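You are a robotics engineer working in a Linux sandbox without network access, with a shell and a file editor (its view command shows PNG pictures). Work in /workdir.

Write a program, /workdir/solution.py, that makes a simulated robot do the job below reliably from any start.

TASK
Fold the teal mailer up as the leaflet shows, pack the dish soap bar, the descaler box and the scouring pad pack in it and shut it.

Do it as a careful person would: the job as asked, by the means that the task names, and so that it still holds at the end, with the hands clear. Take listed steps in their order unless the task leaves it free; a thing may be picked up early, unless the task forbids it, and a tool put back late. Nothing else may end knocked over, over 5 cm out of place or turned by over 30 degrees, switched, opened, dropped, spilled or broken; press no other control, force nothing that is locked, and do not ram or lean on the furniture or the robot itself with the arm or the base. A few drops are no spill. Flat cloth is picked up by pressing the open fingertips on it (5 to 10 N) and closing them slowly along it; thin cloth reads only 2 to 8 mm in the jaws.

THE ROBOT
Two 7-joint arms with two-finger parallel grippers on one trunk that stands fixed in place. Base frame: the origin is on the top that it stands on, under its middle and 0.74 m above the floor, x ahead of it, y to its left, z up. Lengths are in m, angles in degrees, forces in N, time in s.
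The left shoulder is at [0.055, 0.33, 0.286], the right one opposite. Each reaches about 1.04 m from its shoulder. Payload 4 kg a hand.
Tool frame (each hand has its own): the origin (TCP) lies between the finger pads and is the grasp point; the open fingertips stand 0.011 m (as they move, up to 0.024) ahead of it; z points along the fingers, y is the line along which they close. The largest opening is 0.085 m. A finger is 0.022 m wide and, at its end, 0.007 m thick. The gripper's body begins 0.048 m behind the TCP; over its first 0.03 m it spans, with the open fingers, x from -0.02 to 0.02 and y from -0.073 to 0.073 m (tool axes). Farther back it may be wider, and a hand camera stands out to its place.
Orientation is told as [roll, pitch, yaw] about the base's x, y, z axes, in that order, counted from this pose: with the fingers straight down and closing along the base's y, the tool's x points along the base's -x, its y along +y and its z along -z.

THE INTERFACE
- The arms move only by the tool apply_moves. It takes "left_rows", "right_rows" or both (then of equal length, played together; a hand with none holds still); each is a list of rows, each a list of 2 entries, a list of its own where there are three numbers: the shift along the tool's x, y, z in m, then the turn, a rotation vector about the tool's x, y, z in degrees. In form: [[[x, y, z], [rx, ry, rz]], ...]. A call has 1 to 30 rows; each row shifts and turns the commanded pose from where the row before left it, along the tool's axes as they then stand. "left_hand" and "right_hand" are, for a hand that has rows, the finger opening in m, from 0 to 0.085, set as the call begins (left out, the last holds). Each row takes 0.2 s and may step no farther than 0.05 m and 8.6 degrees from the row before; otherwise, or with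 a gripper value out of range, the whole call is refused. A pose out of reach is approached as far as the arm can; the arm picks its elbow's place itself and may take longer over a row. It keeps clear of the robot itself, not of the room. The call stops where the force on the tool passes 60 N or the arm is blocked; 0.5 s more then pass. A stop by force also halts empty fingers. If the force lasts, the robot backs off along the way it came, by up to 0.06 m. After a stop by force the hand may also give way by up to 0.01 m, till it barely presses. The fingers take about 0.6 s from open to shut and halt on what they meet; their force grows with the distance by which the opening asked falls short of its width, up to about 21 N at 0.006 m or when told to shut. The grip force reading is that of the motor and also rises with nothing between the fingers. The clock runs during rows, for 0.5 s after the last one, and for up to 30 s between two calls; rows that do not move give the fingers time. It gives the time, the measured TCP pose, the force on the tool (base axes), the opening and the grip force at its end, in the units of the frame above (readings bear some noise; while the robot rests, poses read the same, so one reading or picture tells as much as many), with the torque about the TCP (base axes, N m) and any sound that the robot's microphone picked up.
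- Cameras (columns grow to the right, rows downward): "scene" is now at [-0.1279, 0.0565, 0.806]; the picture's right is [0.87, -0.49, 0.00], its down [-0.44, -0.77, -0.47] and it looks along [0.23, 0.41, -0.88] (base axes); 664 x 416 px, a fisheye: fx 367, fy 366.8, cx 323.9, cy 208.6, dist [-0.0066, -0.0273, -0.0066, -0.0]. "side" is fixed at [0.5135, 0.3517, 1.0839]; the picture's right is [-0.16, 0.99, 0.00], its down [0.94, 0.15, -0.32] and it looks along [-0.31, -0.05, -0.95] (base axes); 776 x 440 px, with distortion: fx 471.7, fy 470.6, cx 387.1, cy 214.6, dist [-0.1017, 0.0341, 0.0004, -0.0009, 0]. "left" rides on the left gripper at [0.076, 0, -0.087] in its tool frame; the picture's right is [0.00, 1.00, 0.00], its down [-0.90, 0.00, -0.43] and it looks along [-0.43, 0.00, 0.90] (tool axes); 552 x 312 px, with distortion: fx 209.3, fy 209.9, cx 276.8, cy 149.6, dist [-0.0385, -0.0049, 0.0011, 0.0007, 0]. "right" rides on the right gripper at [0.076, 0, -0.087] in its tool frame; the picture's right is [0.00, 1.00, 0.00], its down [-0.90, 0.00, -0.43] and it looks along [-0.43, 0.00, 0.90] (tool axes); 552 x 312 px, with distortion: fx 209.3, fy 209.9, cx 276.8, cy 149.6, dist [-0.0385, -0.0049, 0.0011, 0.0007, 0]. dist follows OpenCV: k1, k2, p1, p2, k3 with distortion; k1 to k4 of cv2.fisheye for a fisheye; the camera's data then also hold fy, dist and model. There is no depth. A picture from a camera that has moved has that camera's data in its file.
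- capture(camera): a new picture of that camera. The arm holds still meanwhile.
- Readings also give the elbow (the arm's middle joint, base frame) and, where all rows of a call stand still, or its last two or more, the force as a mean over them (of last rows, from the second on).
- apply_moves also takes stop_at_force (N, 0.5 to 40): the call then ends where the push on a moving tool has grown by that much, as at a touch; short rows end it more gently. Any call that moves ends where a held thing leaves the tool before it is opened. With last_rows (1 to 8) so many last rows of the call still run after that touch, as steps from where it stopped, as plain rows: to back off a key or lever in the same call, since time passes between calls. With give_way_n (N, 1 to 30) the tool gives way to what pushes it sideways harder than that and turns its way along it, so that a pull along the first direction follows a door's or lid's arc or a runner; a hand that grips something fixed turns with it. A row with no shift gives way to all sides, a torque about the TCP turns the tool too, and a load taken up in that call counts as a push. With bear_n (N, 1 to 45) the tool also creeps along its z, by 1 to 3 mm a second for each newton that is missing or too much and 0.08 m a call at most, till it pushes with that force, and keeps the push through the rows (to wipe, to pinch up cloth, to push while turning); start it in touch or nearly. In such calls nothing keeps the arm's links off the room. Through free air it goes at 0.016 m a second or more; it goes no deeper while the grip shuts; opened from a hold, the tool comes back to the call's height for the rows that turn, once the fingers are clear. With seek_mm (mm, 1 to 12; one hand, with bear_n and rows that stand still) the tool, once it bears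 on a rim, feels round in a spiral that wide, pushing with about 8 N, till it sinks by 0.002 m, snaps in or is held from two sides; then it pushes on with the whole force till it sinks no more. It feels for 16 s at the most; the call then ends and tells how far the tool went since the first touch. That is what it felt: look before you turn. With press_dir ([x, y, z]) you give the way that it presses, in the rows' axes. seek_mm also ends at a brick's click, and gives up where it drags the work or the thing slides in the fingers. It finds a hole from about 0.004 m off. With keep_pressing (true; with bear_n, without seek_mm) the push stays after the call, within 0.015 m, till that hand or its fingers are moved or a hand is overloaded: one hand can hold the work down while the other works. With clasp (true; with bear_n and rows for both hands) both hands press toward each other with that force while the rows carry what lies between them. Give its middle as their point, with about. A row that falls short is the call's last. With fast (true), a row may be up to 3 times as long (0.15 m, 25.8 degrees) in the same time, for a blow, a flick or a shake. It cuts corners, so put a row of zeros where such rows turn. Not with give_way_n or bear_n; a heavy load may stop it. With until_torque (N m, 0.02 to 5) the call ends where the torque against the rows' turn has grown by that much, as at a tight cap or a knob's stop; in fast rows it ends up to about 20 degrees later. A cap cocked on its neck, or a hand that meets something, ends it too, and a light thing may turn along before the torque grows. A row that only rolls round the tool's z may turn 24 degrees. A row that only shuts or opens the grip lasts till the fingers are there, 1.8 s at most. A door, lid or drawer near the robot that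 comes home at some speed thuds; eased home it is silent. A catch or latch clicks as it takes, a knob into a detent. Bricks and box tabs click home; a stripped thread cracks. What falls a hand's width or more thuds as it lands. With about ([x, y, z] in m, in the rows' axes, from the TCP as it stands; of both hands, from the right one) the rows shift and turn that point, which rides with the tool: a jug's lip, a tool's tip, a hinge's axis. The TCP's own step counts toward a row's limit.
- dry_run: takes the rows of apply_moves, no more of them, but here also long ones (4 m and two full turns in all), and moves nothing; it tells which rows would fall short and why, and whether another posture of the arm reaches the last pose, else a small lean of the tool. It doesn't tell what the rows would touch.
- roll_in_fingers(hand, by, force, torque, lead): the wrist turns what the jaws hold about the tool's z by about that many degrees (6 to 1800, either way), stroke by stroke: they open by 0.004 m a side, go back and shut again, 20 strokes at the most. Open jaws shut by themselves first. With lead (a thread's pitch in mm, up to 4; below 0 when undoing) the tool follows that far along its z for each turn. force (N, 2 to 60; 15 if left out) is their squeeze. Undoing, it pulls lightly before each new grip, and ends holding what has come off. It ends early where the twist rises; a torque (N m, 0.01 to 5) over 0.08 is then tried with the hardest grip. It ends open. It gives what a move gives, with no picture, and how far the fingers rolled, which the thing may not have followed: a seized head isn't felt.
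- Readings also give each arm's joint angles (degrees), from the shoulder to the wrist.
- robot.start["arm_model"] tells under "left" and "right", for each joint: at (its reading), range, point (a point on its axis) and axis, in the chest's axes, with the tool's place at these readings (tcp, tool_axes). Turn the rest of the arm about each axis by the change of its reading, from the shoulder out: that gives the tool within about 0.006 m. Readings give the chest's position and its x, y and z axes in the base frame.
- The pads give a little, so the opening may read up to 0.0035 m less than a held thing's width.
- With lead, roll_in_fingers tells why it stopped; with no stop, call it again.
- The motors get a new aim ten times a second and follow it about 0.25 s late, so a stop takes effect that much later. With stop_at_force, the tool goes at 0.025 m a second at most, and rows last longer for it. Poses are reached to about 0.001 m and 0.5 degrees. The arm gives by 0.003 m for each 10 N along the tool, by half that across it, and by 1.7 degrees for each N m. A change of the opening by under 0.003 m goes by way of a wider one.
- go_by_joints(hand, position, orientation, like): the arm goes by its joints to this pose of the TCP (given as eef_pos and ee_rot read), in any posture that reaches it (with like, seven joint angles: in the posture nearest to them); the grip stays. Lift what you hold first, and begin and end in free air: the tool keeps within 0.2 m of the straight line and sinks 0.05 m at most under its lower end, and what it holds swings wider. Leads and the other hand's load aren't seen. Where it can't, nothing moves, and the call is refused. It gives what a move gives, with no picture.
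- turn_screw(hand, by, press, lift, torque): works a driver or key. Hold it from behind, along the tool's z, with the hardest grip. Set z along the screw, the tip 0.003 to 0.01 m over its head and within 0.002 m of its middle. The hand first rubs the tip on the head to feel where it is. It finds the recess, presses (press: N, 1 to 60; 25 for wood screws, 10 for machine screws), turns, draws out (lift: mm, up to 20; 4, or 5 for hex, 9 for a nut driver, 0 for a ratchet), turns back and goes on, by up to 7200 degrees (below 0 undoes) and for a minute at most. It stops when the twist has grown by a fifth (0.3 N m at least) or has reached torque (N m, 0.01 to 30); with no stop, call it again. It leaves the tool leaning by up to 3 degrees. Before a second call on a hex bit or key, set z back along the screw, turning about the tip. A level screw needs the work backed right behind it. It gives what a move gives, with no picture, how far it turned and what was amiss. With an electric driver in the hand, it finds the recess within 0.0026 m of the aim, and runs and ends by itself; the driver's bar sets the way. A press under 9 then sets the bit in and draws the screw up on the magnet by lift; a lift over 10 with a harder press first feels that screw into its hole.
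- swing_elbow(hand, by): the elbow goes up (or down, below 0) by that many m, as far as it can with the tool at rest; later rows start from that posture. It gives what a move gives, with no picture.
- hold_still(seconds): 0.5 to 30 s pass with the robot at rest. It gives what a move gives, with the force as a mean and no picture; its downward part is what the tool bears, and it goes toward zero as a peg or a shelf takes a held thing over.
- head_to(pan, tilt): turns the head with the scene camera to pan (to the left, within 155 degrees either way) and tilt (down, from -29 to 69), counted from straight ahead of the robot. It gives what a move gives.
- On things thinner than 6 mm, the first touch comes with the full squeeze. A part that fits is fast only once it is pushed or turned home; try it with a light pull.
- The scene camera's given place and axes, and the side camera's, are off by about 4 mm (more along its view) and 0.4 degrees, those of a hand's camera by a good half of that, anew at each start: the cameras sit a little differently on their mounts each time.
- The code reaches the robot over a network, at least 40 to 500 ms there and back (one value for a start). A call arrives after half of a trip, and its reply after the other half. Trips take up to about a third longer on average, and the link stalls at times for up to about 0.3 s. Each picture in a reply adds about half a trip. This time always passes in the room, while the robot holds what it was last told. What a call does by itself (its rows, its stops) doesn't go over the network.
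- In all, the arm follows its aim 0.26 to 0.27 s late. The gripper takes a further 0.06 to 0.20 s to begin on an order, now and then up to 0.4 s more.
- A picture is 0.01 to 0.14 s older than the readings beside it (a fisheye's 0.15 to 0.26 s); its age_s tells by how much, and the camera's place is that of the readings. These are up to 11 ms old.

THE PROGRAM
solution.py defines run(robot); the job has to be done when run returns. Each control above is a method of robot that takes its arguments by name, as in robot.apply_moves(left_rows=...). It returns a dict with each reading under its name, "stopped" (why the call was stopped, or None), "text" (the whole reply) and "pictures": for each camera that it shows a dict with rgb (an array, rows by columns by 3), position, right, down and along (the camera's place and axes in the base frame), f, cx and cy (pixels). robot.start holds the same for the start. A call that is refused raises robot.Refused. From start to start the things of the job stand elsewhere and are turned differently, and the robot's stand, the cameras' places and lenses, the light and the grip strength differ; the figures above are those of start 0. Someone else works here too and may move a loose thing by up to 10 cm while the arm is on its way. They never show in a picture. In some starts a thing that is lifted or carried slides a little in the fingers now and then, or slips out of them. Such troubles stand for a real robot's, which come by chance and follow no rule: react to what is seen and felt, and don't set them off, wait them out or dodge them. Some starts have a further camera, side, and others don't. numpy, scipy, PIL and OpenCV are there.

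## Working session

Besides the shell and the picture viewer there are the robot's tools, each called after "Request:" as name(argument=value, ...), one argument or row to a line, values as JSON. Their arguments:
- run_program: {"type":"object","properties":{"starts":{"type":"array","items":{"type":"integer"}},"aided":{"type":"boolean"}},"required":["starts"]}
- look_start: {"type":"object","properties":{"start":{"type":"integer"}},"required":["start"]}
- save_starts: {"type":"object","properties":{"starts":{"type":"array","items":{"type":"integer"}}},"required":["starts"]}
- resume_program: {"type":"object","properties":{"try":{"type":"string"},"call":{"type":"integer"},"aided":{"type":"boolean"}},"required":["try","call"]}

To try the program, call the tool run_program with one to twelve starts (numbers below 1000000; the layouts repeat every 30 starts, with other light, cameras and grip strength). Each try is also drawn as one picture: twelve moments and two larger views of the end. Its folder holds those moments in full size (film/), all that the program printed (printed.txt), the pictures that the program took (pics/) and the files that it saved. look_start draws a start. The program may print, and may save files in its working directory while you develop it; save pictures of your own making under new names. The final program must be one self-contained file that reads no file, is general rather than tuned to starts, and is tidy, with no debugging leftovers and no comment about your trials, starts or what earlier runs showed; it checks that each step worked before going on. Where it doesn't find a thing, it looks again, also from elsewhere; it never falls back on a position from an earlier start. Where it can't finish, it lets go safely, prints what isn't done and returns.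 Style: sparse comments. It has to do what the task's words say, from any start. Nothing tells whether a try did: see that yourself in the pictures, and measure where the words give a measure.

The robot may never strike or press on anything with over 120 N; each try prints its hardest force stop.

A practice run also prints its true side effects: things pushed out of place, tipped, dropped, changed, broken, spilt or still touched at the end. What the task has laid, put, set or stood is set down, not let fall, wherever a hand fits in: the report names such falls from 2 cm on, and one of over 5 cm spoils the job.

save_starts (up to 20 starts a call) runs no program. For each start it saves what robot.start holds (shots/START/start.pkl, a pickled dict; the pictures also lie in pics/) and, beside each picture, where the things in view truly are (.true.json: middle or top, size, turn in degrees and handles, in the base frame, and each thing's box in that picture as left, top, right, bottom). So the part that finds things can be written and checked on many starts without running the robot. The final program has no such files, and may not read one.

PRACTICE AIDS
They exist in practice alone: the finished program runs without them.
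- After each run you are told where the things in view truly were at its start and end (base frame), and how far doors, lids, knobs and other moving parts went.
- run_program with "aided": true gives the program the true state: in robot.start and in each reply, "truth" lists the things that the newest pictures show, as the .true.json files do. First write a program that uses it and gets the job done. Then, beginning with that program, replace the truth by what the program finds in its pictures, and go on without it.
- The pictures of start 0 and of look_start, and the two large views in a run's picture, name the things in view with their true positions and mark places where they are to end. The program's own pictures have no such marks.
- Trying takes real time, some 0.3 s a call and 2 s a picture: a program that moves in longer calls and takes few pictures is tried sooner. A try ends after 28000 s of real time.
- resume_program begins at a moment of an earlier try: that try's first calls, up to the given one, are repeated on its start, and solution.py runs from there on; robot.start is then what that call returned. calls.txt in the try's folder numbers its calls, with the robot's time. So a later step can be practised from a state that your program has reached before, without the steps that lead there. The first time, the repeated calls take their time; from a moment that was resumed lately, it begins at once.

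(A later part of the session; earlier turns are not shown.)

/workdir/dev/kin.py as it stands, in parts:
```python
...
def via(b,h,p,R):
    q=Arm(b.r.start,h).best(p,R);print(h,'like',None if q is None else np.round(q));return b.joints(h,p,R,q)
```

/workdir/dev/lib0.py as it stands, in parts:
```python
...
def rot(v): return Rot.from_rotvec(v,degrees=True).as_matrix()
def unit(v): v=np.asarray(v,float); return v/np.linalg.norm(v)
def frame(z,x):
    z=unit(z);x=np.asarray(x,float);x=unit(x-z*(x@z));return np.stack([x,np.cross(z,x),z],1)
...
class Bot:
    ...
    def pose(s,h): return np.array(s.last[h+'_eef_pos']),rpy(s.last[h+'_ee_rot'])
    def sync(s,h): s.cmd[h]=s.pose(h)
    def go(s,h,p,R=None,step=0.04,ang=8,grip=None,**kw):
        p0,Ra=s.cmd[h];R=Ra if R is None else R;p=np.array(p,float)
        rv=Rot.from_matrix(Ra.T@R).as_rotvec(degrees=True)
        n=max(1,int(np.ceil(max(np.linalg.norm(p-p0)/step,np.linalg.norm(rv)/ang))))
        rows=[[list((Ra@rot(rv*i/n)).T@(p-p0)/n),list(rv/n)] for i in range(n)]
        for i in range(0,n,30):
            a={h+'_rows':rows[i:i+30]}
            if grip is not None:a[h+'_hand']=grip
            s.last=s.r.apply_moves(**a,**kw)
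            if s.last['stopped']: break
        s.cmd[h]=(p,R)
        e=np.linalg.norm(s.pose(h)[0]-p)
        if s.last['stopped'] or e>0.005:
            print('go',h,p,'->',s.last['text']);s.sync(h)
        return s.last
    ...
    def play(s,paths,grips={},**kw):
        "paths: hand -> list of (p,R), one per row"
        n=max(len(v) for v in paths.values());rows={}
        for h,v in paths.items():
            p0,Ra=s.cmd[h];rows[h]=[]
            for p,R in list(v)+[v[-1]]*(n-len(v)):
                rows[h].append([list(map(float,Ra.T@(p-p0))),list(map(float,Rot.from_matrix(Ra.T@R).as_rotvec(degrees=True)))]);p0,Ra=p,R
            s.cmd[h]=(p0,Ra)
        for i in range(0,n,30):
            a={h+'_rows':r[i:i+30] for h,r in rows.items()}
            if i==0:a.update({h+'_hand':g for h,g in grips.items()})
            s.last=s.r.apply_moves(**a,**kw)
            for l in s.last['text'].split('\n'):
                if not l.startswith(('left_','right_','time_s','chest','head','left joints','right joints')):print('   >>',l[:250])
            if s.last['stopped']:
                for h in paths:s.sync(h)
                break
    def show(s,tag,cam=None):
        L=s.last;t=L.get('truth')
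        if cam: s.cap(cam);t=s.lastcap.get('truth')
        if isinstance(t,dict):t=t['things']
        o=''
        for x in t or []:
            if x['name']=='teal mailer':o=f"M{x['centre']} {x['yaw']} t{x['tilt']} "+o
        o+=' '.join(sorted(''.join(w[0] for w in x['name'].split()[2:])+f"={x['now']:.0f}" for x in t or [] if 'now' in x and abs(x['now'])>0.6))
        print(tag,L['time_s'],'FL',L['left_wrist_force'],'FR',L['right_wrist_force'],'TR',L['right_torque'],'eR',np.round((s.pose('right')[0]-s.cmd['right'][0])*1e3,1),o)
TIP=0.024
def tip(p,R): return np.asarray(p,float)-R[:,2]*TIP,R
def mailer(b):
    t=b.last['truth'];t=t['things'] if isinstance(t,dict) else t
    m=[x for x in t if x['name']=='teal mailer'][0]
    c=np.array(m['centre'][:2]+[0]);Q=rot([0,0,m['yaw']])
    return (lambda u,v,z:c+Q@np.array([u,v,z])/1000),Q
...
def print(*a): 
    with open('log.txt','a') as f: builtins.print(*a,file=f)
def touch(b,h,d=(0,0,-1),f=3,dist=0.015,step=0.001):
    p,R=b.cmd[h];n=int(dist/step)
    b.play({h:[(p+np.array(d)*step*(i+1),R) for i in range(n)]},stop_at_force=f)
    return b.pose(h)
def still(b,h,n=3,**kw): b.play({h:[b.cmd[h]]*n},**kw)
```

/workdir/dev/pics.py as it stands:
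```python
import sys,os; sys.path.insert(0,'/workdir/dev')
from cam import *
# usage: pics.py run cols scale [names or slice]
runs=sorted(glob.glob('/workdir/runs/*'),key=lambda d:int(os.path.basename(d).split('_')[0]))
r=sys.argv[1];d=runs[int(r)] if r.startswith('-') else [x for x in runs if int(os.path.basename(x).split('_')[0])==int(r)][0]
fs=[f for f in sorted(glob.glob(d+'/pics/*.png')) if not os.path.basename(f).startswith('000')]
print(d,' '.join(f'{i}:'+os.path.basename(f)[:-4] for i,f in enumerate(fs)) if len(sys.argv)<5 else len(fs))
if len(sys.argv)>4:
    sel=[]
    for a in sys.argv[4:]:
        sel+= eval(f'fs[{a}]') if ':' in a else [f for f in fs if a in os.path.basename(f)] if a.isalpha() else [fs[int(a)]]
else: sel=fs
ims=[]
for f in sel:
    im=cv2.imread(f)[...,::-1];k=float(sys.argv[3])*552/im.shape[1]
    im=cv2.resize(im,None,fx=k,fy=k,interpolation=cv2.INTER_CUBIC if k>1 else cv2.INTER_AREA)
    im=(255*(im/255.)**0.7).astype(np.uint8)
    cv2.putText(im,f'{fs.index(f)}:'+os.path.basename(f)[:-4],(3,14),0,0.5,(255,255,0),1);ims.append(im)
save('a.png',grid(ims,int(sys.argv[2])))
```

Request:
run_program(
  starts=[3],
  aided=true,
)

```text
start 3: the program ran to its end; ended at 176 s after 87 calls; force stops 0; side effects: sink parcel is still touched; picture: runs/008_start3/film.png
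truly, at the start (base frame, m): teal mailer middle [0.344, -0.399, 0.002], turned 102.0 degrees; dish soap bar middle [0.196, 0.122, 0.009], turned 137.0 degrees; teal mailer inside top [0.34, -0.399, 0.003], turned 102.0 degrees; descaler box middle [0.27, 0.299, 0.008], turned 84.0 degrees; scouring pad pack middle [0.06, -0.121, 0.008], turned 62.0 degrees; teal mailer left front ear middle [0.453, -0.491, 0.002], turned to -0.0 degrees (shut 90.0, open 0.0); teal mailer left wall top middle [0.38, -0.565, 0.002], turned to 0.0 degrees (shut 90.0, open 0.0); teal mailer left outer wall middle [0.371, -0.526, 0.002], turned to -0.0 degrees (shut 90.0, open 0.0); teal mailer left inner wall middle [0.388, -0.603, 0.002], turned to 0.0 degrees (shut 90.0, open 0.0); union nut middle [0.41, 0.07, 0.013], turned 92.0 degrees; teal mailer front wall middle [0.431, -0.38, 0.002], turned to -0.0 degrees (shut 90.0, open 0.0); teal mailer left back ear middle [0.282, -0.528, 0.002], turned to 0.0 degrees (shut 90.0, open 0.0); teal mailer back wall middle [0.257, -0.417, 0.002], turned to -0.0 degrees (shut 90.0, open 0.0); teal mailer right front ear middle [0.406, -0.27, 0.002], turned to -0.0 degrees (shut 90.0, open 0.0); teal mailer left lid wing middle [0.195, -0.542, 0.002], turned to 0.0 degrees (shut 90.0, open 0.0); teal mailer right outer wall middle [0.317, -0.271, 0.002], turned to -0.0 degrees (shut 90.0, open 0.0)
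truly, at the end (base frame, m): teal mailer middle [0.345, -0.401, 0.002], turned 102.0 degrees; dish soap bar middle [0.196, 0.122, 0.009], turned 137.0 degrees; teal mailer inside top [0.341, -0.402, 0.003], turned 102.0 degrees; descaler box middle [0.27, 0.299, 0.008], turned 84.0 degrees; scouring pad pack middle [0.06, -0.121, 0.008], turned 62.0 degrees; teal mailer right back ear middle [0.236, -0.308, 0.002], turned to 0.1 degrees (shut 90.0, open 0.0); teal mailer right outer wall middle [0.319, -0.274, 0.002], turned to 0.1 degrees (shut 90.0, open 0.0); teal mailer back wall middle [0.258, -0.42, 0.002], turned to 0.0 degrees (shut 90.0, open 0.0); teal mailer front wall middle [0.432, -0.383, 0.002], turned to -0.0 degrees (shut 90.0, open 0.0); teal mailer right wall top middle [0.31, -0.235, 0.002], turned to -0.0 degrees (shut 90.0, open 0.0); teal mailer right front ear middle [0.408, -0.273, 0.002], turned to 0.0 degrees (shut 90.0, open 0.0); teal mailer right lid wing middle [0.151, -0.331, 0.002], turned to 0.0 degrees (shut 90.0, open 0.0); teal mailer right inner wall middle [0.302, -0.197, 0.002], turned to -0.0 degrees (shut 90.0, open 0.0); teal mailer lid middle [0.172, -0.437, 0.002], turned to -0.0 degrees (shut 90.0, open 0.0); teal mailer left front ear middle [0.454, -0.494, 0.002], turned to -0.0 degrees (shut 90.0, open 0.0); teal mailer left back ear middle [0.283, -0.53, 0.002], turned to 0.0 degrees (shut 90.0, open 0.0)
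truly, parts that move: teal mailer left front ear turns from 90 (shut) to 0 (open) degrees: -0 at the start, -0 to -0 on the way, -0 at the end; teal mailer left wall top turns from 90 (shut) to 0 (open) degrees: 0 at the start, 0 to 0 on the way, -0 at the end; teal mailer left outer wall turns from 90 (shut) to 0 (open) degrees: -0 at the start, -0 to -0 on the way, 0 at the end; teal mailer left inner wall turns from 90 (shut) to 0 (open) degrees: 0 at the start, 0 to 0 on the way, -0 at the end; teal mailer front wall turns from 90 (shut) to 0 (open) degrees: -0 at the start, -0 to 5.9 on the way, -0 at the end; teal mailer left back ear turns from 90 (shut) to 0 (open) degrees: 0 at the start, 0 to 0 on the way, 0 at the end; teal mailer back wall turns from 90 (shut) to 0 (open) degrees: -0 at the start, -0 to 0.2 on the way, 0 at the end; teal mailer right front ear turns from 90 (shut) to 0 (open) degrees: -0 at the start, -0 to -0 on the way, 0 at the end
```

```bash
cd /workdir; dev/log | cut -c1-190; python3 dev/pics.py -1 4 0.7
```

```text
/workdir/runs/008_start3
right like [ -21.   37.   13.   96.  -10.   48. -130.]
   >> stopped in row 18 (right hand): the force on the tool changed by as much as was asked; the commanded pose now lies on the row's line, as far along as the tool got
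0 0 0 0.0238 [-0.5, 0.4, 1.0] 0.0238 [-0.08, -0.12, 0.36] [0.1, 0.2, 11.9] 0.0
   >> stopped in row 16 (right hand): the force on the tool changed by as much as was asked; the commanded pose now lies on the row's line, as far along as the tool got
0 0 15 0.0241 [-0.2, 0.5, 0.0] 0.0241 [-0.02, 0.22, 0.28] [-15.0, -0.1, 12.3] 0.0
   >> stopped in row 14 (right hand): the force on the tool changed by as much as was asked; the commanded pose now lies on the row's line, as far along as the tool got
0 0 30 0.0228 [-0.1, 0.6, 0.3] 0.0228 [-0.03, -0.05, 0.41] [-30.0, 0.0, 11.8] 0.0
   >> stopped in row 13 (right hand): the force on the tool changed by as much as was asked; the commanded pose now lies on the row's line, as far along as the tool got
0 0 45 0.0203 [0.3, -0.6, -0.5] 0.0203 [-0.01, 0.17, 0.3] [-44.8, -0.4, 12.2] 0.0
   >> stopped in row 16 (right hand): the force on the tool changed by as much as was asked; the commanded pose now lies on the row's line, as far along as the tool got
0 1 -15 0.0242 [0.8, 0.3, 0.3] 0.0242 [0.13, -0.04, 0.38] [-0.2, 15.2, 11.8] 0.0
   >> stopped in row 13 (right hand): the force on the tool changed by as much as was asked; the commanded pose now lies on the row's line, as far along as the tool got
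0 1 -30 0.0235 [0.6, 0.1, 0.3] 0.0236 [-0.07, 0.06, 0.28] [0.0, 29.7, 11.8] 0.0
   >> stopped in row 14 (right hand): the force on the tool changed by as much as was asked; the commanded pose now lies on the row's line, as far along as the tool got
0 1 -45 0.0206 [0.3, 0.5, 0.5] 0.0207 [0.41, 0.01, 0.19] [0.0, 45.4, 12.3] 0.0
   >> stopped in row 17 (right hand): the force on the tool changed by as much as was asked; the commanded pose now lies on the row's line, as far along as the tool got
0.02 0 0 0.024 [-0.1, -0.6, 1.4] 0.024 [0.14, 0.31, 0.31] [-0.3, 0.0, 12.1] 0.0198
   >> stopped in row 20 (right hand): the force on the tool changed by as much as was asked; the commanded pose now lies on the row's line, as far along as the tool got
0.045 0 0 0.0219 [-0.9, 0.9, 1.0] 0.0219 [-0.31, 0.26, 0.37] [0.1, -0.2, 11.6] 0.0451
   >> stopped in row 21 (right hand): the force on the tool changed by as much as was asked; the commanded pose now lies on the row's line, as far along as the tool got
0.06 0 0 0.0189 [-0.1, -0.4, 0.5] 0.0189 [0.0, -0.07, 0.32] [0.2, -0.2, 12.2] 0.0599
   >> stopped in row 30 (right hand): the force on the tool changed by as much as was asked; the commanded pose now lies on the row's line, as far along as the tool got
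0.085 0 0 0.0111 [0.3, -0.6, 0.0] 0.0111 [0.1, 0.09, 0.21] [0.1, 0.4, 12.1] 0.0845
left like [  71.   48.   -8.  102.  143.   27. -151.]
hold 129.5 FL [-3.3, 5.7, 15.1] FR [-0.3, 0.1, -0.8] TR [0.03, 0.0, 0.0] eR [-0.6  0.1 -0.2] M[0.345, -0.4, 0.002] 102.0 t0 
side
right like [ -5.  33.  -5. 109.   4.  38.   9.]
   >> stopped in row 11 (right hand): the force on the tool changed by as much as was asked; the commanded pose now lies on the row's line, as far along as the tool got
down 141.9 FL [-2.8, 4.9, 14.3] FR [0.9, 0.4, 0.1] TR [-0.02, 0.04, -0.01] eR [ 0.8  0.8 -0.4] M[0.345, -0.4, 0.002] 102.0 t0 
bear 144.6 FL [-1.9, 3.5, 13.7] FR [3.7, 0.8, 0.3] TR [0.03, -0.06, 0.0] eR [0. 0. 0.] M[0.345, -0.401, 0.002] 102.0 t0 fw=1
[ 0.03020303 -0.12587051  0.0254    ]
a6 146.9 FL [-2.2, 4.3, 13.7] FR [3.3, 0.3, -2.1] TR [0.05, -0.13, 0.0] eR [ 0.2 -0.4 -0.3] M[0.345, -0.401, 0.002] 102.0 t0 fw=6
a15 149.6 FL [-3.1, 3.1, 14.5] FR [0.3, -0.5, 0.9] TR [0.02, 0.02, 0.01] eR [-2.4  0.2 -0.3] M[0.345, -0.401, 0.002] 102.0 t0 
a30 152.2 FL [-3.1, 2.8, 13.4] FR [0.1, -0.9, -0.4] TR [0.04, -0.02, 0.01] eR [-13.2  -2.6   0.3] M[0.345, -0.401, 0.002] 102.0 t0 
rel 153.7 FL [-1.4, 3.2, 13.7] FR [0.2, -0.3, -0.4] TR [0.01, 0.04, 0.02] eR [ 0.9 -1.3 -0.2] M[0.345, -0.401, 0.002] 102.0 t0 
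pad
right like [ 11.  32.  17. 111. -13.  41. -64.]
   >> stopped in row 10 (right hand): the force on the tool changed by as much as was asked; the commanded pose now lies on the row's line, as far along as the tool got
down 163.4 FL [-3.5, 3.1, 14.8] FR [-0.1, -0.3, -0.3] TR [0.01, 0.02, 0.0] eR [ 0.2  0.  -0.9] M[0.345, -0.401, 0.002] 102.0 t0 
bear 166.1 FL [-2.9, 3.1, 16.1] FR [1.2, 1.3, 2.2] TR [0.04, -0.07, 0.03] eR [0. 0. 0.] M[0.345, -0.401, 0.002] 102.0 t0 
[ 0.02981591 -0.12048589  0.02625094]
a6 168.5 FL [-2.5, 3.3, 14.3] FR [-0.7, -0.7, -0.1] TR [-0.02, 0.0, 0.01] eR [-10.7  -2.1  -0.6] M[0.345, -0.401, 0.002] 102.0 t0 
a15 171.1 FL [-2.8, 3.3, 15.0] FR [0.0, -0.1, -0.4] TR [0.03, 0.0, -0.02] eR [-12.9  -2.7   0.4] M[0.345, -0.401, 0.002] 102.0 t0 
a30 173.7 FL [-1.3, 2.8, 13.6] FR [0.3, 1.1, 0.8] TR [-0.03, -0.01, 0.01] eR [-13.   -2.8  -0.6] M[0.345, -0.401, 0.002] 102.0 t0 
rel 175.5 FL [-2.4, 2.9, 14.9] FR [0.9, -0.2, -0.4] TR [-0.01, 0.0, 0.0] eR [ 1.  -0.2 -0.5] M[0.345, -0.401, 0.002] 102.0 t0 
/workdir/runs/008_start3 0:088_left 1:090_left 2:092_left 3:095_left 4:103_left 5:106_left 6:108_left 7:110_left
```

View /workdir/v/a.png

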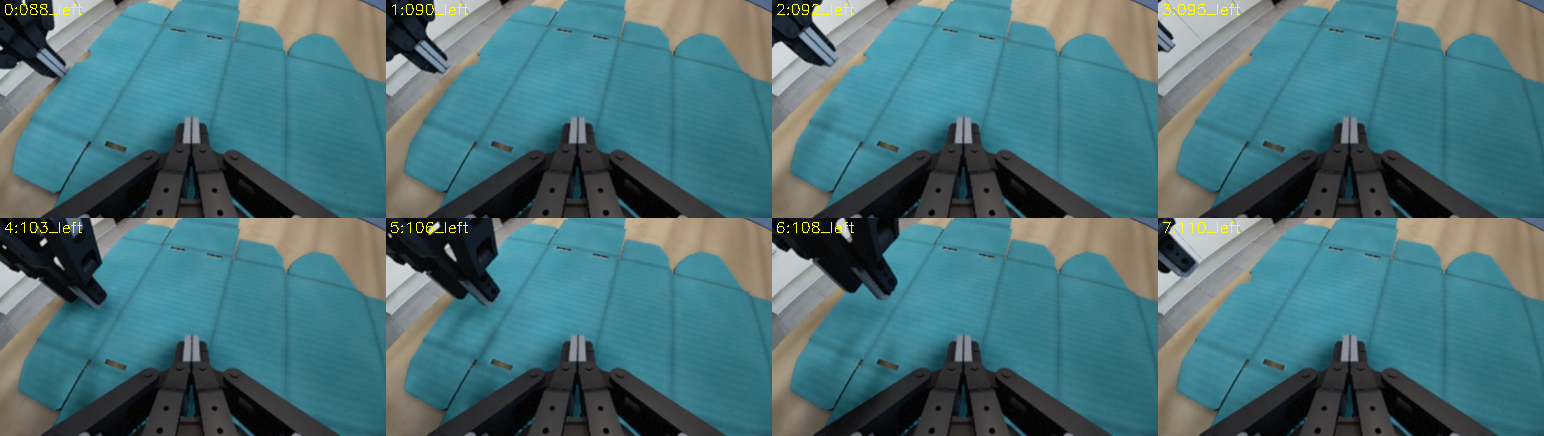

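```bash
cd /workdir
python3 - <<'E'
s=open('/workdir/dev/lib0.py').read()
s=s.replace("'chest','head',","'chest','head','stopped in row',")
s=s.replace("'FL',L['left_wrist_force'],'FR',L['right_wrist_force'],'TR',L['right_torque']","'FL',np.round(s.Q.T@L.get('left_mean force',L['left_wrist_force']),1),'FR',np.round(s.Q.T@L.get('right_mean force',L['right_wrist_force']),1)")
s=s.replace("Q=rot([0,0,m['yaw']])","Q=b.Q=rot([0,0,m['yaw']])")
s=s.replace("            if s.last['stopped']:\n","            if s.last['stopped']:\n                if 'stop_at_force' not in kw: print('STOP',s.last['stopped'])\n")
open('/workdir/dev/lib0.py','w').write(s)
E
cat > dev/e3.py <<'E'
def run(robot):
    b=Bot(robot);W,Q=mailer(b)
    RL=Q@frame([-1,-0.3,-0.8],[0,0,1])
    via(b,'left',*tip(W(80,40,100),RL))
    b.go('left',*tip(W(80,40,15),RL),grip=0)
    b.play({'left':[b.cmd['left']]*8},bear_n=20,keep_pressing=True,press_dir=list(RL.T@[0,0,-1.]));b.show('hold')
    RR=Q@frame([0,0.3,-1],[-1,0,0]);g=0.02;off=np.array([0,-10,24])/1000
    def P(v,z,R=RR): return W(-30,v,z)-R@off,R
    def at(): p,R=b.pose('right');return np.round(Q.T@(p+R@off-W(0,0,0))*1000,1)
    via(b,'right',*P(-135,60))
    b.go('right',*P(-130,8),grip=g)
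    p,_=touch(b,'right');b.show('down');print(at())
    d=list(RR.T@Q[:,1])
    still(b,'right',10,bear_n=6,press_dir=d);b.sync('right');b.show('bear');print(at())
    for a0,a1 in((0,3),(3,6),(6,10),(10,15),(15,25),(25,40)):
        p0=b.pose('right')[0]
        arc=lambda a:Q@[0,-0.072*np.cos(np.radians(a)),0.071*np.sin(np.radians(a))]
        b.play({'right':[(p0+arc(a)-arc(a0),RR) for a in list(np.linspace(a0,a1,6))+[a1]*4]},bear_n=6,press_dir=list(-RR.T@unit(arc(a1))));b.show(f'a{a1}','left');b.sync('right');print(at())
    _,v,z=at()
    b.go('right',*P(v-1,z-12));still(b,'right');b.show('under')
    for v in (-85,-65,-85,-110,-45,-65,-85,-110,-25,-45,-65,-110):
        b.go('right',*P(v,25),step=0.005);still(b,'right',5);b.show(f'v{v}','left' if v>-50 else None)
    b.last=robot.hold_still(seconds=20);b.show('wait','left')
E
cat dev/lib0.py dev/kin.py dev/e3.py > solution.py
```

```text
(no output)
```

Request:
run_program(
  starts=[3],
  aided=true,
)

```text
start 3: the program ran to its end; ended at 121 s after 50 calls; force stops 0; side effects: sink parcel is still touched; picture: runs/009_start3/film.png
truly, at the start (base frame, m): teal mailer middle [0.344, -0.399, 0.002], turned 102.0 degrees; dish soap bar middle [0.196, 0.122, 0.009], turned 137.0 degrees; teal mailer inside top [0.34, -0.399, 0.003], turned 102.0 degrees; descaler box middle [0.27, 0.299, 0.008], turned 84.0 degrees; scouring pad pack middle [0.06, -0.121, 0.008], turned 62.0 degrees; teal mailer left front ear middle [0.453, -0.491, 0.002], turned to -0.0 degrees (shut 90.0, open 0.0); teal mailer left wall top middle [0.38, -0.565, 0.002], turned to 0.0 degrees (shut 90.0, open 0.0); teal mailer left outer wall middle [0.371, -0.526, 0.002], turned to -0.0 degrees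 (shut 90.0, open 0.0); teal mailer left inner wall middle [0.388, -0.603, 0.002], turned to 0.0 degrees (shut 90.0, open 0.0); union nut middle [0.41, 0.07, 0.013], turned 92.0 degrees; teal mailer front wall middle [0.431, -0.38, 0.002], turned to -0.0 degrees (shut 90.0, open 0.0); teal mailer left back ear middle [0.282, -0.528, 0.002], turned to 0.0 degrees (shut 90.0, open 0.0); teal mailer back wall middle [0.257, -0.417, 0.002], turned to -0.0 degrees (shut 90.0, open 0.0); teal mailer right front ear middle [0.406, -0.27, 0.002], turned to -0.0 degrees (shut 90.0, open 0.0); teal mailer left lid wing middle [0.195, -0.542, 0.002], turned to 0.0 degrees (shut 90.0, open 0.0); teal mailer right outer wall middle [0.317, -0.271, 0.002], turned to -0.0 degrees (shut 90.0, open 0.0)
truly, at the end (base frame, m): teal mailer middle [0.344, -0.405, 0.002], turned 101.0 degrees; dish soap bar middle [0.196, 0.122, 0.009], turned 137.0 degrees; teal mailer inside top [0.34, -0.405, 0.003], turned 101.0 degrees; descaler box middle [0.27, 0.299, 0.008], turned 84.0 degrees; scouring pad pack middle [0.06, -0.121, 0.008], turned 62.0 degrees; teal mailer right back ear middle [0.237, -0.31, 0.002], turned to 0.1 degrees (shut 90.0, open 0.0); teal mailer front wall middle [0.431, -0.388, 0.002], turned to 0.1 degrees (shut 90.0, open 0.0); teal mailer right outer wall middle [0.32, -0.277, 0.002], turned to 0.1 degrees (shut 90.0, open 0.0); teal mailer right wall top middle [0.312, -0.238, 0.002], turned to -0.0 degrees (shut 90.0, open 0.0); teal mailer left front ear middle [0.452, -0.499, 0.002], turned to -0.0 degrees (shut 90.0, open 0.0); teal mailer back wall middle [0.257, -0.421, 0.002], turned to 0.0 degrees (shut 90.0, open 0.0); teal mailer right inner wall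 middle [0.305, -0.199, 0.002], turned to -0.0 degrees (shut 90.0, open 0.0); teal mailer right lid wing middle [0.151, -0.331, 0.002], turned to 0.0 degrees (shut 90.0, open 0.0); teal mailer right front ear middle [0.409, -0.277, 0.002], turned to 0.0 degrees (shut 90.0, open 0.0); teal mailer left outer wall middle [0.369, -0.532, 0.002], turned to -0.0 degrees (shut 90.0, open 0.0); teal mailer lid middle [0.171, -0.438, 0.002], turned to -0.0 degrees (shut 90.0, open 0.0)
truly, parts that move: teal mailer left front ear turns from 90 (shut) to 0 (open) degrees: -0 at the start, -0 to -0 on the way, -0 at the end; teal mailer left wall top turns from 90 (shut) to 0 (open) degrees: 0 at the start, 0 to 0 on the way, -0 at the end; teal mailer left outer wall turns from 90 (shut) to 0 (open) degrees: -0 at the start, -0 to -0 on the way, -0 at the end; teal mailer left inner wall turns from 90 (shut) to 0 (open) degrees: 0 at the start, 0 to 0 on the way, 0 at the end; teal mailer front wall turns from 90 (shut) to 0 (open) degrees: -0 at the start, -0 to 6 on the way, 0.1 at the end; teal mailer left back ear turns from 90 (shut) to 0 (open) degrees: 0 at the start, 0 to 0 on the way, 0 at the end; teal mailer back wall turns from 90 (shut) to 0 (open) degrees: -0 at the start, -0 to 0.1 on the way, 0 at the end; teal mailer right front ear turns from 90 (shut) to 0 (open) degrees: -0 at the start, -0 to -0 on the way, 0 at the end
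```

```bash
cd /workdir; dev/log | cut -c1-190; python3 dev/pics.py -1 4 0.7
```

```text
/workdir/runs/009_start3
left like [  71.   46.   -9.  108.  147.   30. -155.]
hold 19.1 FL [ 6.3  0.8 15.2] FR [ 0.1  0.1 -0.1] eR [-0.1  0.   0.2] M[0.345, -0.401, 0.002] 102.0 t0 
right like [  1.  42.  11.  92.  -2.  62. -68.]
down 28.0 FL [ 6.5  1.3 20.5] FR [-0.9  0.1 -0.7] eR [0. 0. 0.] M[0.345, -0.401, 0.002] 102.0 t0 
[ -30.4 -130.4    1.5]
bear 30.7 FL [ 6.5  1.1 20.2] FR [-2.1 -4.1 -0. ] eR [0. 0. 0.] M[0.344, -0.402, 0.002] 101.0 t0 
[ -32.1 -123.2    2. ]
a3 33.5 FL [ 6.2  1.2 20. ] FR [-4.3 -6.  -0.8] eR [-0.2 -0.4  0.5] M[0.344, -0.403, 0.002] 101.0 t0 fw=3
[ -32.4 -122.6    6.1]
a6 36.5 FL [ 6.1  1.3 20. ] FR [-4.  -6.  -0.8] eR [-0.6 -0.  -0.2] M[0.344, -0.403, 0.002] 101.0 t0 fw=6
[ -32.3 -121.7    9.6]
a10 39.5 FL [ 5.7  1.5 19.8] FR [ 0.   0.2 -0. ] eR [-20.6  -2.1  -3.2] M[0.344, -0.403, 0.002] 101.0 t0 
[ -29.9 -100.    11.3]
a15 42.6 FL [ 5.5  1.6 19.7] FR [ 0.1  0.  -0.4] eR [-25.1  -6.2  -7.1] M[0.344, -0.403, 0.002] 101.0 t0 
[-30.6 -73.2  10.2]
a25 45.6 FL [ 4.9  1.3 19.6] FR [-0.1  0.1 -0. ] eR [-23.9  -4.8 -11. ] M[0.344, -0.403, 0.002] 101.0 t0 
[-30.6 -44.6  10.8]
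a40 48.7 FL [ 4.8  1.4 19.6] FR [-0.1  0.2 -0.4] eR [-18.3  -3.9 -15.9] M[0.344, -0.404, 0.002] 101.0 t0 
[-30.6 -15.6  10.5]
under 51.2 FL [ 4.4  1.2 19.4] FR [ 0.4 -2.8  8.5] eR [ 1.6 -0.3  3.7] M[0.344, -0.404, 0.002] 101.0 t0 
v-85 56.7 FL [ 4.3  1.3 19.3] FR [-0.1 -0.   0. ] eR [ 0.1  0.  -0.1] M[0.344, -0.404, 0.002] 101.0 t0 
v-65 60.1 FL [ 3.8  1.1 19.3] FR [0.1 0.  0.2] eR [0.6 0.7 0.5] M[0.344, -0.404, 0.002] 101.0 t0 
v-85 63.6 FL [ 3.9  1.1 19. ] FR [-0.  -0.1 -0.1] eR [0.1 0.8 0. ] M[0.344, -0.404, 0.002] 101.0 t0 
v-110 67.1 FL [ 3.6  1.3 19. ] FR [ 0.   0.2 -0.1] eR [ 0.5  0.5 -0.1] M[0.344, -0.404, 0.002] 101.0 t0 
v-45 72.2 FL [ 3.3  1.4 18.9] FR [ 0.   0.1 -0.1] eR [0.4 0.6 0.4] M[0.344, -0.404, 0.002] 101.0 t0 
v-65 75.7 FL [ 3.4  1.  18.9] FR [ 0.  -0.  -0.1] eR [ 0.2  1.1 -0.1] M[0.344, -0.404, 0.002] 101.0 t0 
v-85 79.2 FL [ 3.   1.  18.6] FR [ 0.  -0.1  0. ] eR [-0.1  0.2 -0.1] M[0.344, -0.404, 0.002] 101.0 t0 
v-110 82.6 FL [ 2.7  1.1 18.6] FR [0.  0.1 0.1] eR [ 0.6  0.  -0.5] M[0.344, -0.404, 0.002] 101.0 t0 
v-25 88.5 FL [ 3.   0.7 18.7] FR [-0.2 -0.1 -0. ] eR [-0.3  0.3  0.1] M[0.344, -0.404, 0.002] 101.0 t0 
v-45 92.1 FL [ 3.   1.  18.7] FR [-0.  -0.1 -0.1] eR [-0.3  0.3  0.2] M[0.344, -0.404, 0.002] 101.0 t0 
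v-65 95.7 FL [ 2.7  1.  18.6] FR [-0.   0.1 -0.1] eR [0.4 0.4 0.2] M[0.344, -0.404, 0.002] 101.0 t0 
v-110 100.0 FL [ 2.9  0.6 18.6] FR [-0.  -0.2  0. ] eR [-0.   0.7 -0.3] M[0.344, -0.404, 0.002] 101.0 t0 
wait 120.7 FL [ 2.4  0.9 18.6] FR [-0.  0. -0.] eR [-0.   0.7 -0.3] M[0.344, -0.405, 0.002] 101.0 t0 
/workdir/runs/009_start3 0:012_left 1:015_left 2:017_left 3:020_left 4:022_left 5:025_left 6:042_left 7:054_left 8:058_left 9:066_left
```

View /workdir/v/a.png

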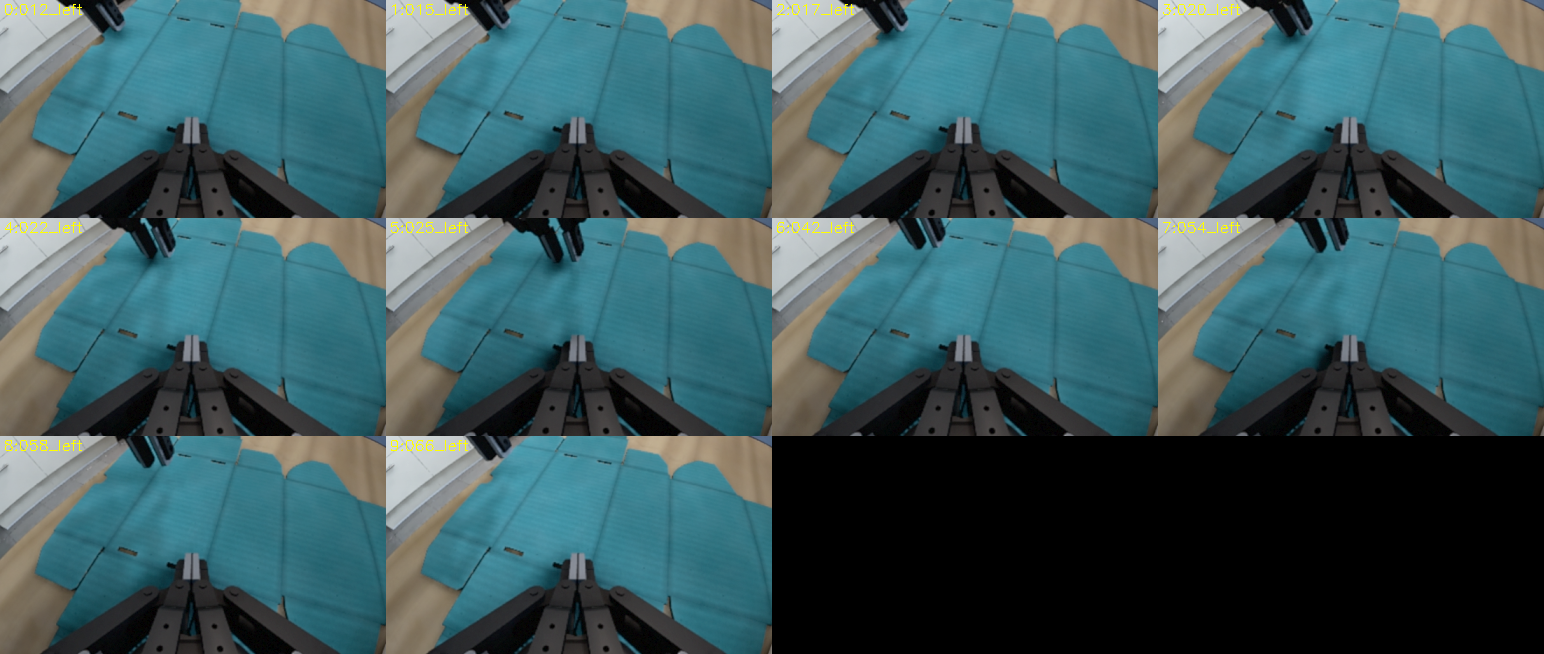

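```bash
cd /workdir; cat > dev/e3.py <<'E'
def run(robot):
    b=Bot(robot);W,Q=mailer(b)
    RL=Q@frame([-1,-0.3,-0.8],[0,0,1])
    via(b,'left',*tip(W(40,45,100),RL))
    b.go('left',*tip(W(40,45,15),RL),grip=0)
    b.play({'left':[b.cmd['left']]*8},bear_n=20,keep_pressing=True,press_dir=list(RL.T@[0,0,-1.]));b.show('hold')
    W,Q=mailer(b)
    RR=Q@frame([0,0,-1],[0,-1,0]);g=0.0;off=np.array([-11,0,24])/1000
    def P(v,z,R=RR): return W(25,v,z)-R@off,R
    def at(): p,R=b.pose('right');return np.round(Q.T@(p+R@off-W(0,0,0))*1000,1)
    via(b,'right',*P(-135,60))
    b.go('right',*P(-128,8),grip=g)
    p,_=touch(b,'right');b.show('down');print(at())
    touch(b,'right',Q[:,1],4);b.show('edge');print(at())
    p0,R=b.cmd['right']
    arc=lambda a,r:Q@(rot([-a,0,0])@[0,-r,-0.0012])
    b.play({'right':[(p0+arc(a,0.071)-arc(0,0.0725),RR) for a in [0,0,2,5,10,15,20,25,30,35,40,45,50,55,60]]});b.show('a60','left');print(at())
    b.go('right',*P(-140,70));b.show('rel','left')
    RR=Q@frame([0,1,-0.6],[0,-1,0])
    b.go('right',*P(-140,25,RR))
    for v in (-105,-85,-65,-85,-140,-53,-65,-85,-140,-40,-53,-65,-85,-140,-25,-40,-53,-65,-140):
        b.go('right',*P(v,25,RR),step=0.01);still(b,'right',5);b.show(f'v{v}','left' if v in(-25,-140) else None)
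    b.last=robot.hold_still(seconds=20);b.show('wait','left')
E
cat dev/lib0.py dev/kin.py dev/e3.py > solution.py
```

```text
(no output)
```

Request:
run_program(
  starts=[3],
  aided=true,
)

```text
start 3: the program ran to its end; ended at 127 s after 57 calls; force stops 0; side effects: sink parcel is still touched; picture: runs/010_start3/film.png
truly, at the start (base frame, m): teal mailer middle [0.344, -0.399, 0.002], turned 102.0 degrees; dish soap bar middle [0.196, 0.122, 0.009], turned 137.0 degrees; teal mailer inside top [0.34, -0.399, 0.003], turned 102.0 degrees; descaler box middle [0.27, 0.299, 0.008], turned 84.0 degrees; scouring pad pack middle [0.06, -0.121, 0.008], turned 62.0 degrees; teal mailer left front ear middle [0.453, -0.491, 0.002], turned to -0.0 degrees (shut 90.0, open 0.0); teal mailer left wall top middle [0.38, -0.565, 0.002], turned to 0.0 degrees (shut 90.0, open 0.0); teal mailer left outer wall middle [0.371, -0.526, 0.002], turned to -0.0 degrees (shut 90.0, open 0.0); teal mailer left inner wall middle [0.388, -0.603, 0.002], turned to 0.0 degrees (shut 90.0, open 0.0); union nut middle [0.41, 0.07, 0.013], turned 92.0 degrees; teal mailer front wall middle [0.431, -0.38, 0.002], turned to -0.0 degrees (shut 90.0, open 0.0); teal mailer left back ear middle [0.282, -0.528, 0.002], turned to 0.0 degrees (shut 90.0, open 0.0); teal mailer back wall middle [0.257, -0.417, 0.002], turned to -0.0 degrees (shut 90.0, open 0.0); teal mailer right front ear middle [0.406, -0.27, 0.002], turned to -0.0 degrees (shut 90.0, open 0.0); teal mailer left lid wing middle [0.195, -0.542, 0.002], turned to 0.0 degrees (shut 90.0, open 0.0); teal mailer right outer wall middle [0.317, -0.271, 0.002], turned to -0.0 degrees (shut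 90.0, open 0.0)
truly, at the end (base frame, m): teal mailer middle [0.273, -0.422, 0.002], turned 102.0 degrees; dish soap bar middle [0.196, 0.122, 0.009], turned 137.0 degrees; teal mailer inside top [0.269, -0.423, 0.003], turned 102.0 degrees; descaler box middle [0.27, 0.299, 0.008], turned 84.0 degrees; scouring pad pack middle [0.06, -0.121, 0.008], turned 62.0 degrees; teal mailer right outer wall middle [0.247, -0.295, 0.002], turned to 0.1 degrees (shut 90.0, open 0.0); teal mailer right front ear middle [0.335, -0.294, 0.007], turned to 0.1 degrees (shut 90.0, open 0.0); teal mailer front wall middle [0.36, -0.404, 0.007], turned to 8.3 degrees (shut 90.0, open 0.0); teal mailer right wall top middle [0.238, -0.256, 0.002], turned to -0.1 degrees (shut 90.0, open 0.0); teal mailer right back ear middle [0.164, -0.329, 0.002], turned to 0.3 degrees (shut 90.0, open 0.0); teal mailer back wall middle [0.186, -0.44, 0.002], turned to -0.0 degrees (shut 90.0, open 0.0); teal mailer right inner wall middle [0.23, -0.217, 0.002], turned to -0.1 degrees (shut 90.0, open 0.0); teal mailer left front ear middle [0.382, -0.515, 0.007], turned to 0.3 degrees (shut 90.0, open 0.0); teal mailer left outer wall middle [0.3, -0.549, 0.002], turned to 0.3 degrees (shut 90.0, open 0.0); teal mailer right lid wing middle [0.079, -0.351, 0.002], turned to 0.1 degrees (shut 90.0, open 0.0); teal mailer left back ear middle [0.211, -0.551, 0.002], turned to 0.6 degrees (shut 90.0, open 0.0)
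truly, parts that move: teal mailer left front ear turns from 90 (shut) to 0 (open) degrees: -0 at the start, -0 to 0.3 on the way, 0.3 at the end; teal mailer left wall top turns from 90 (shut) to 0 (open) degrees: 0 at the start, 0 to 0 on the way, 0 at the end; teal mailer left outer wall turns from 90 (shut) to 0 (open) degrees: -0 at the start, -0 to 0.6 on the way, 0.3 at the end; teal mailer left inner wall turns from 90 (shut) to 0 (open) degrees: 0 at the start, 0 to 0 on the way, 0 at the end; teal mailer front wall turns from 90 (shut) to 0 (open) degrees: -0 at the start, -0 to 14.5 on the way, 8.3 at the end; teal mailer left back ear turns from 90 (shut) to 0 (open) degrees: 0 at the start, 0 to 0.6 on the way, 0.6 at the end; teal mailer back wall turns from 90 (shut) to 0 (open) degrees: -0 at the start, -0 to 0.1 on the way, -0 at the end; teal mailer right front ear turns from 90 (shut) to 0 (open) degrees: -0 at the start, -0 to 0.1 on the way, 0.1 at the end
```

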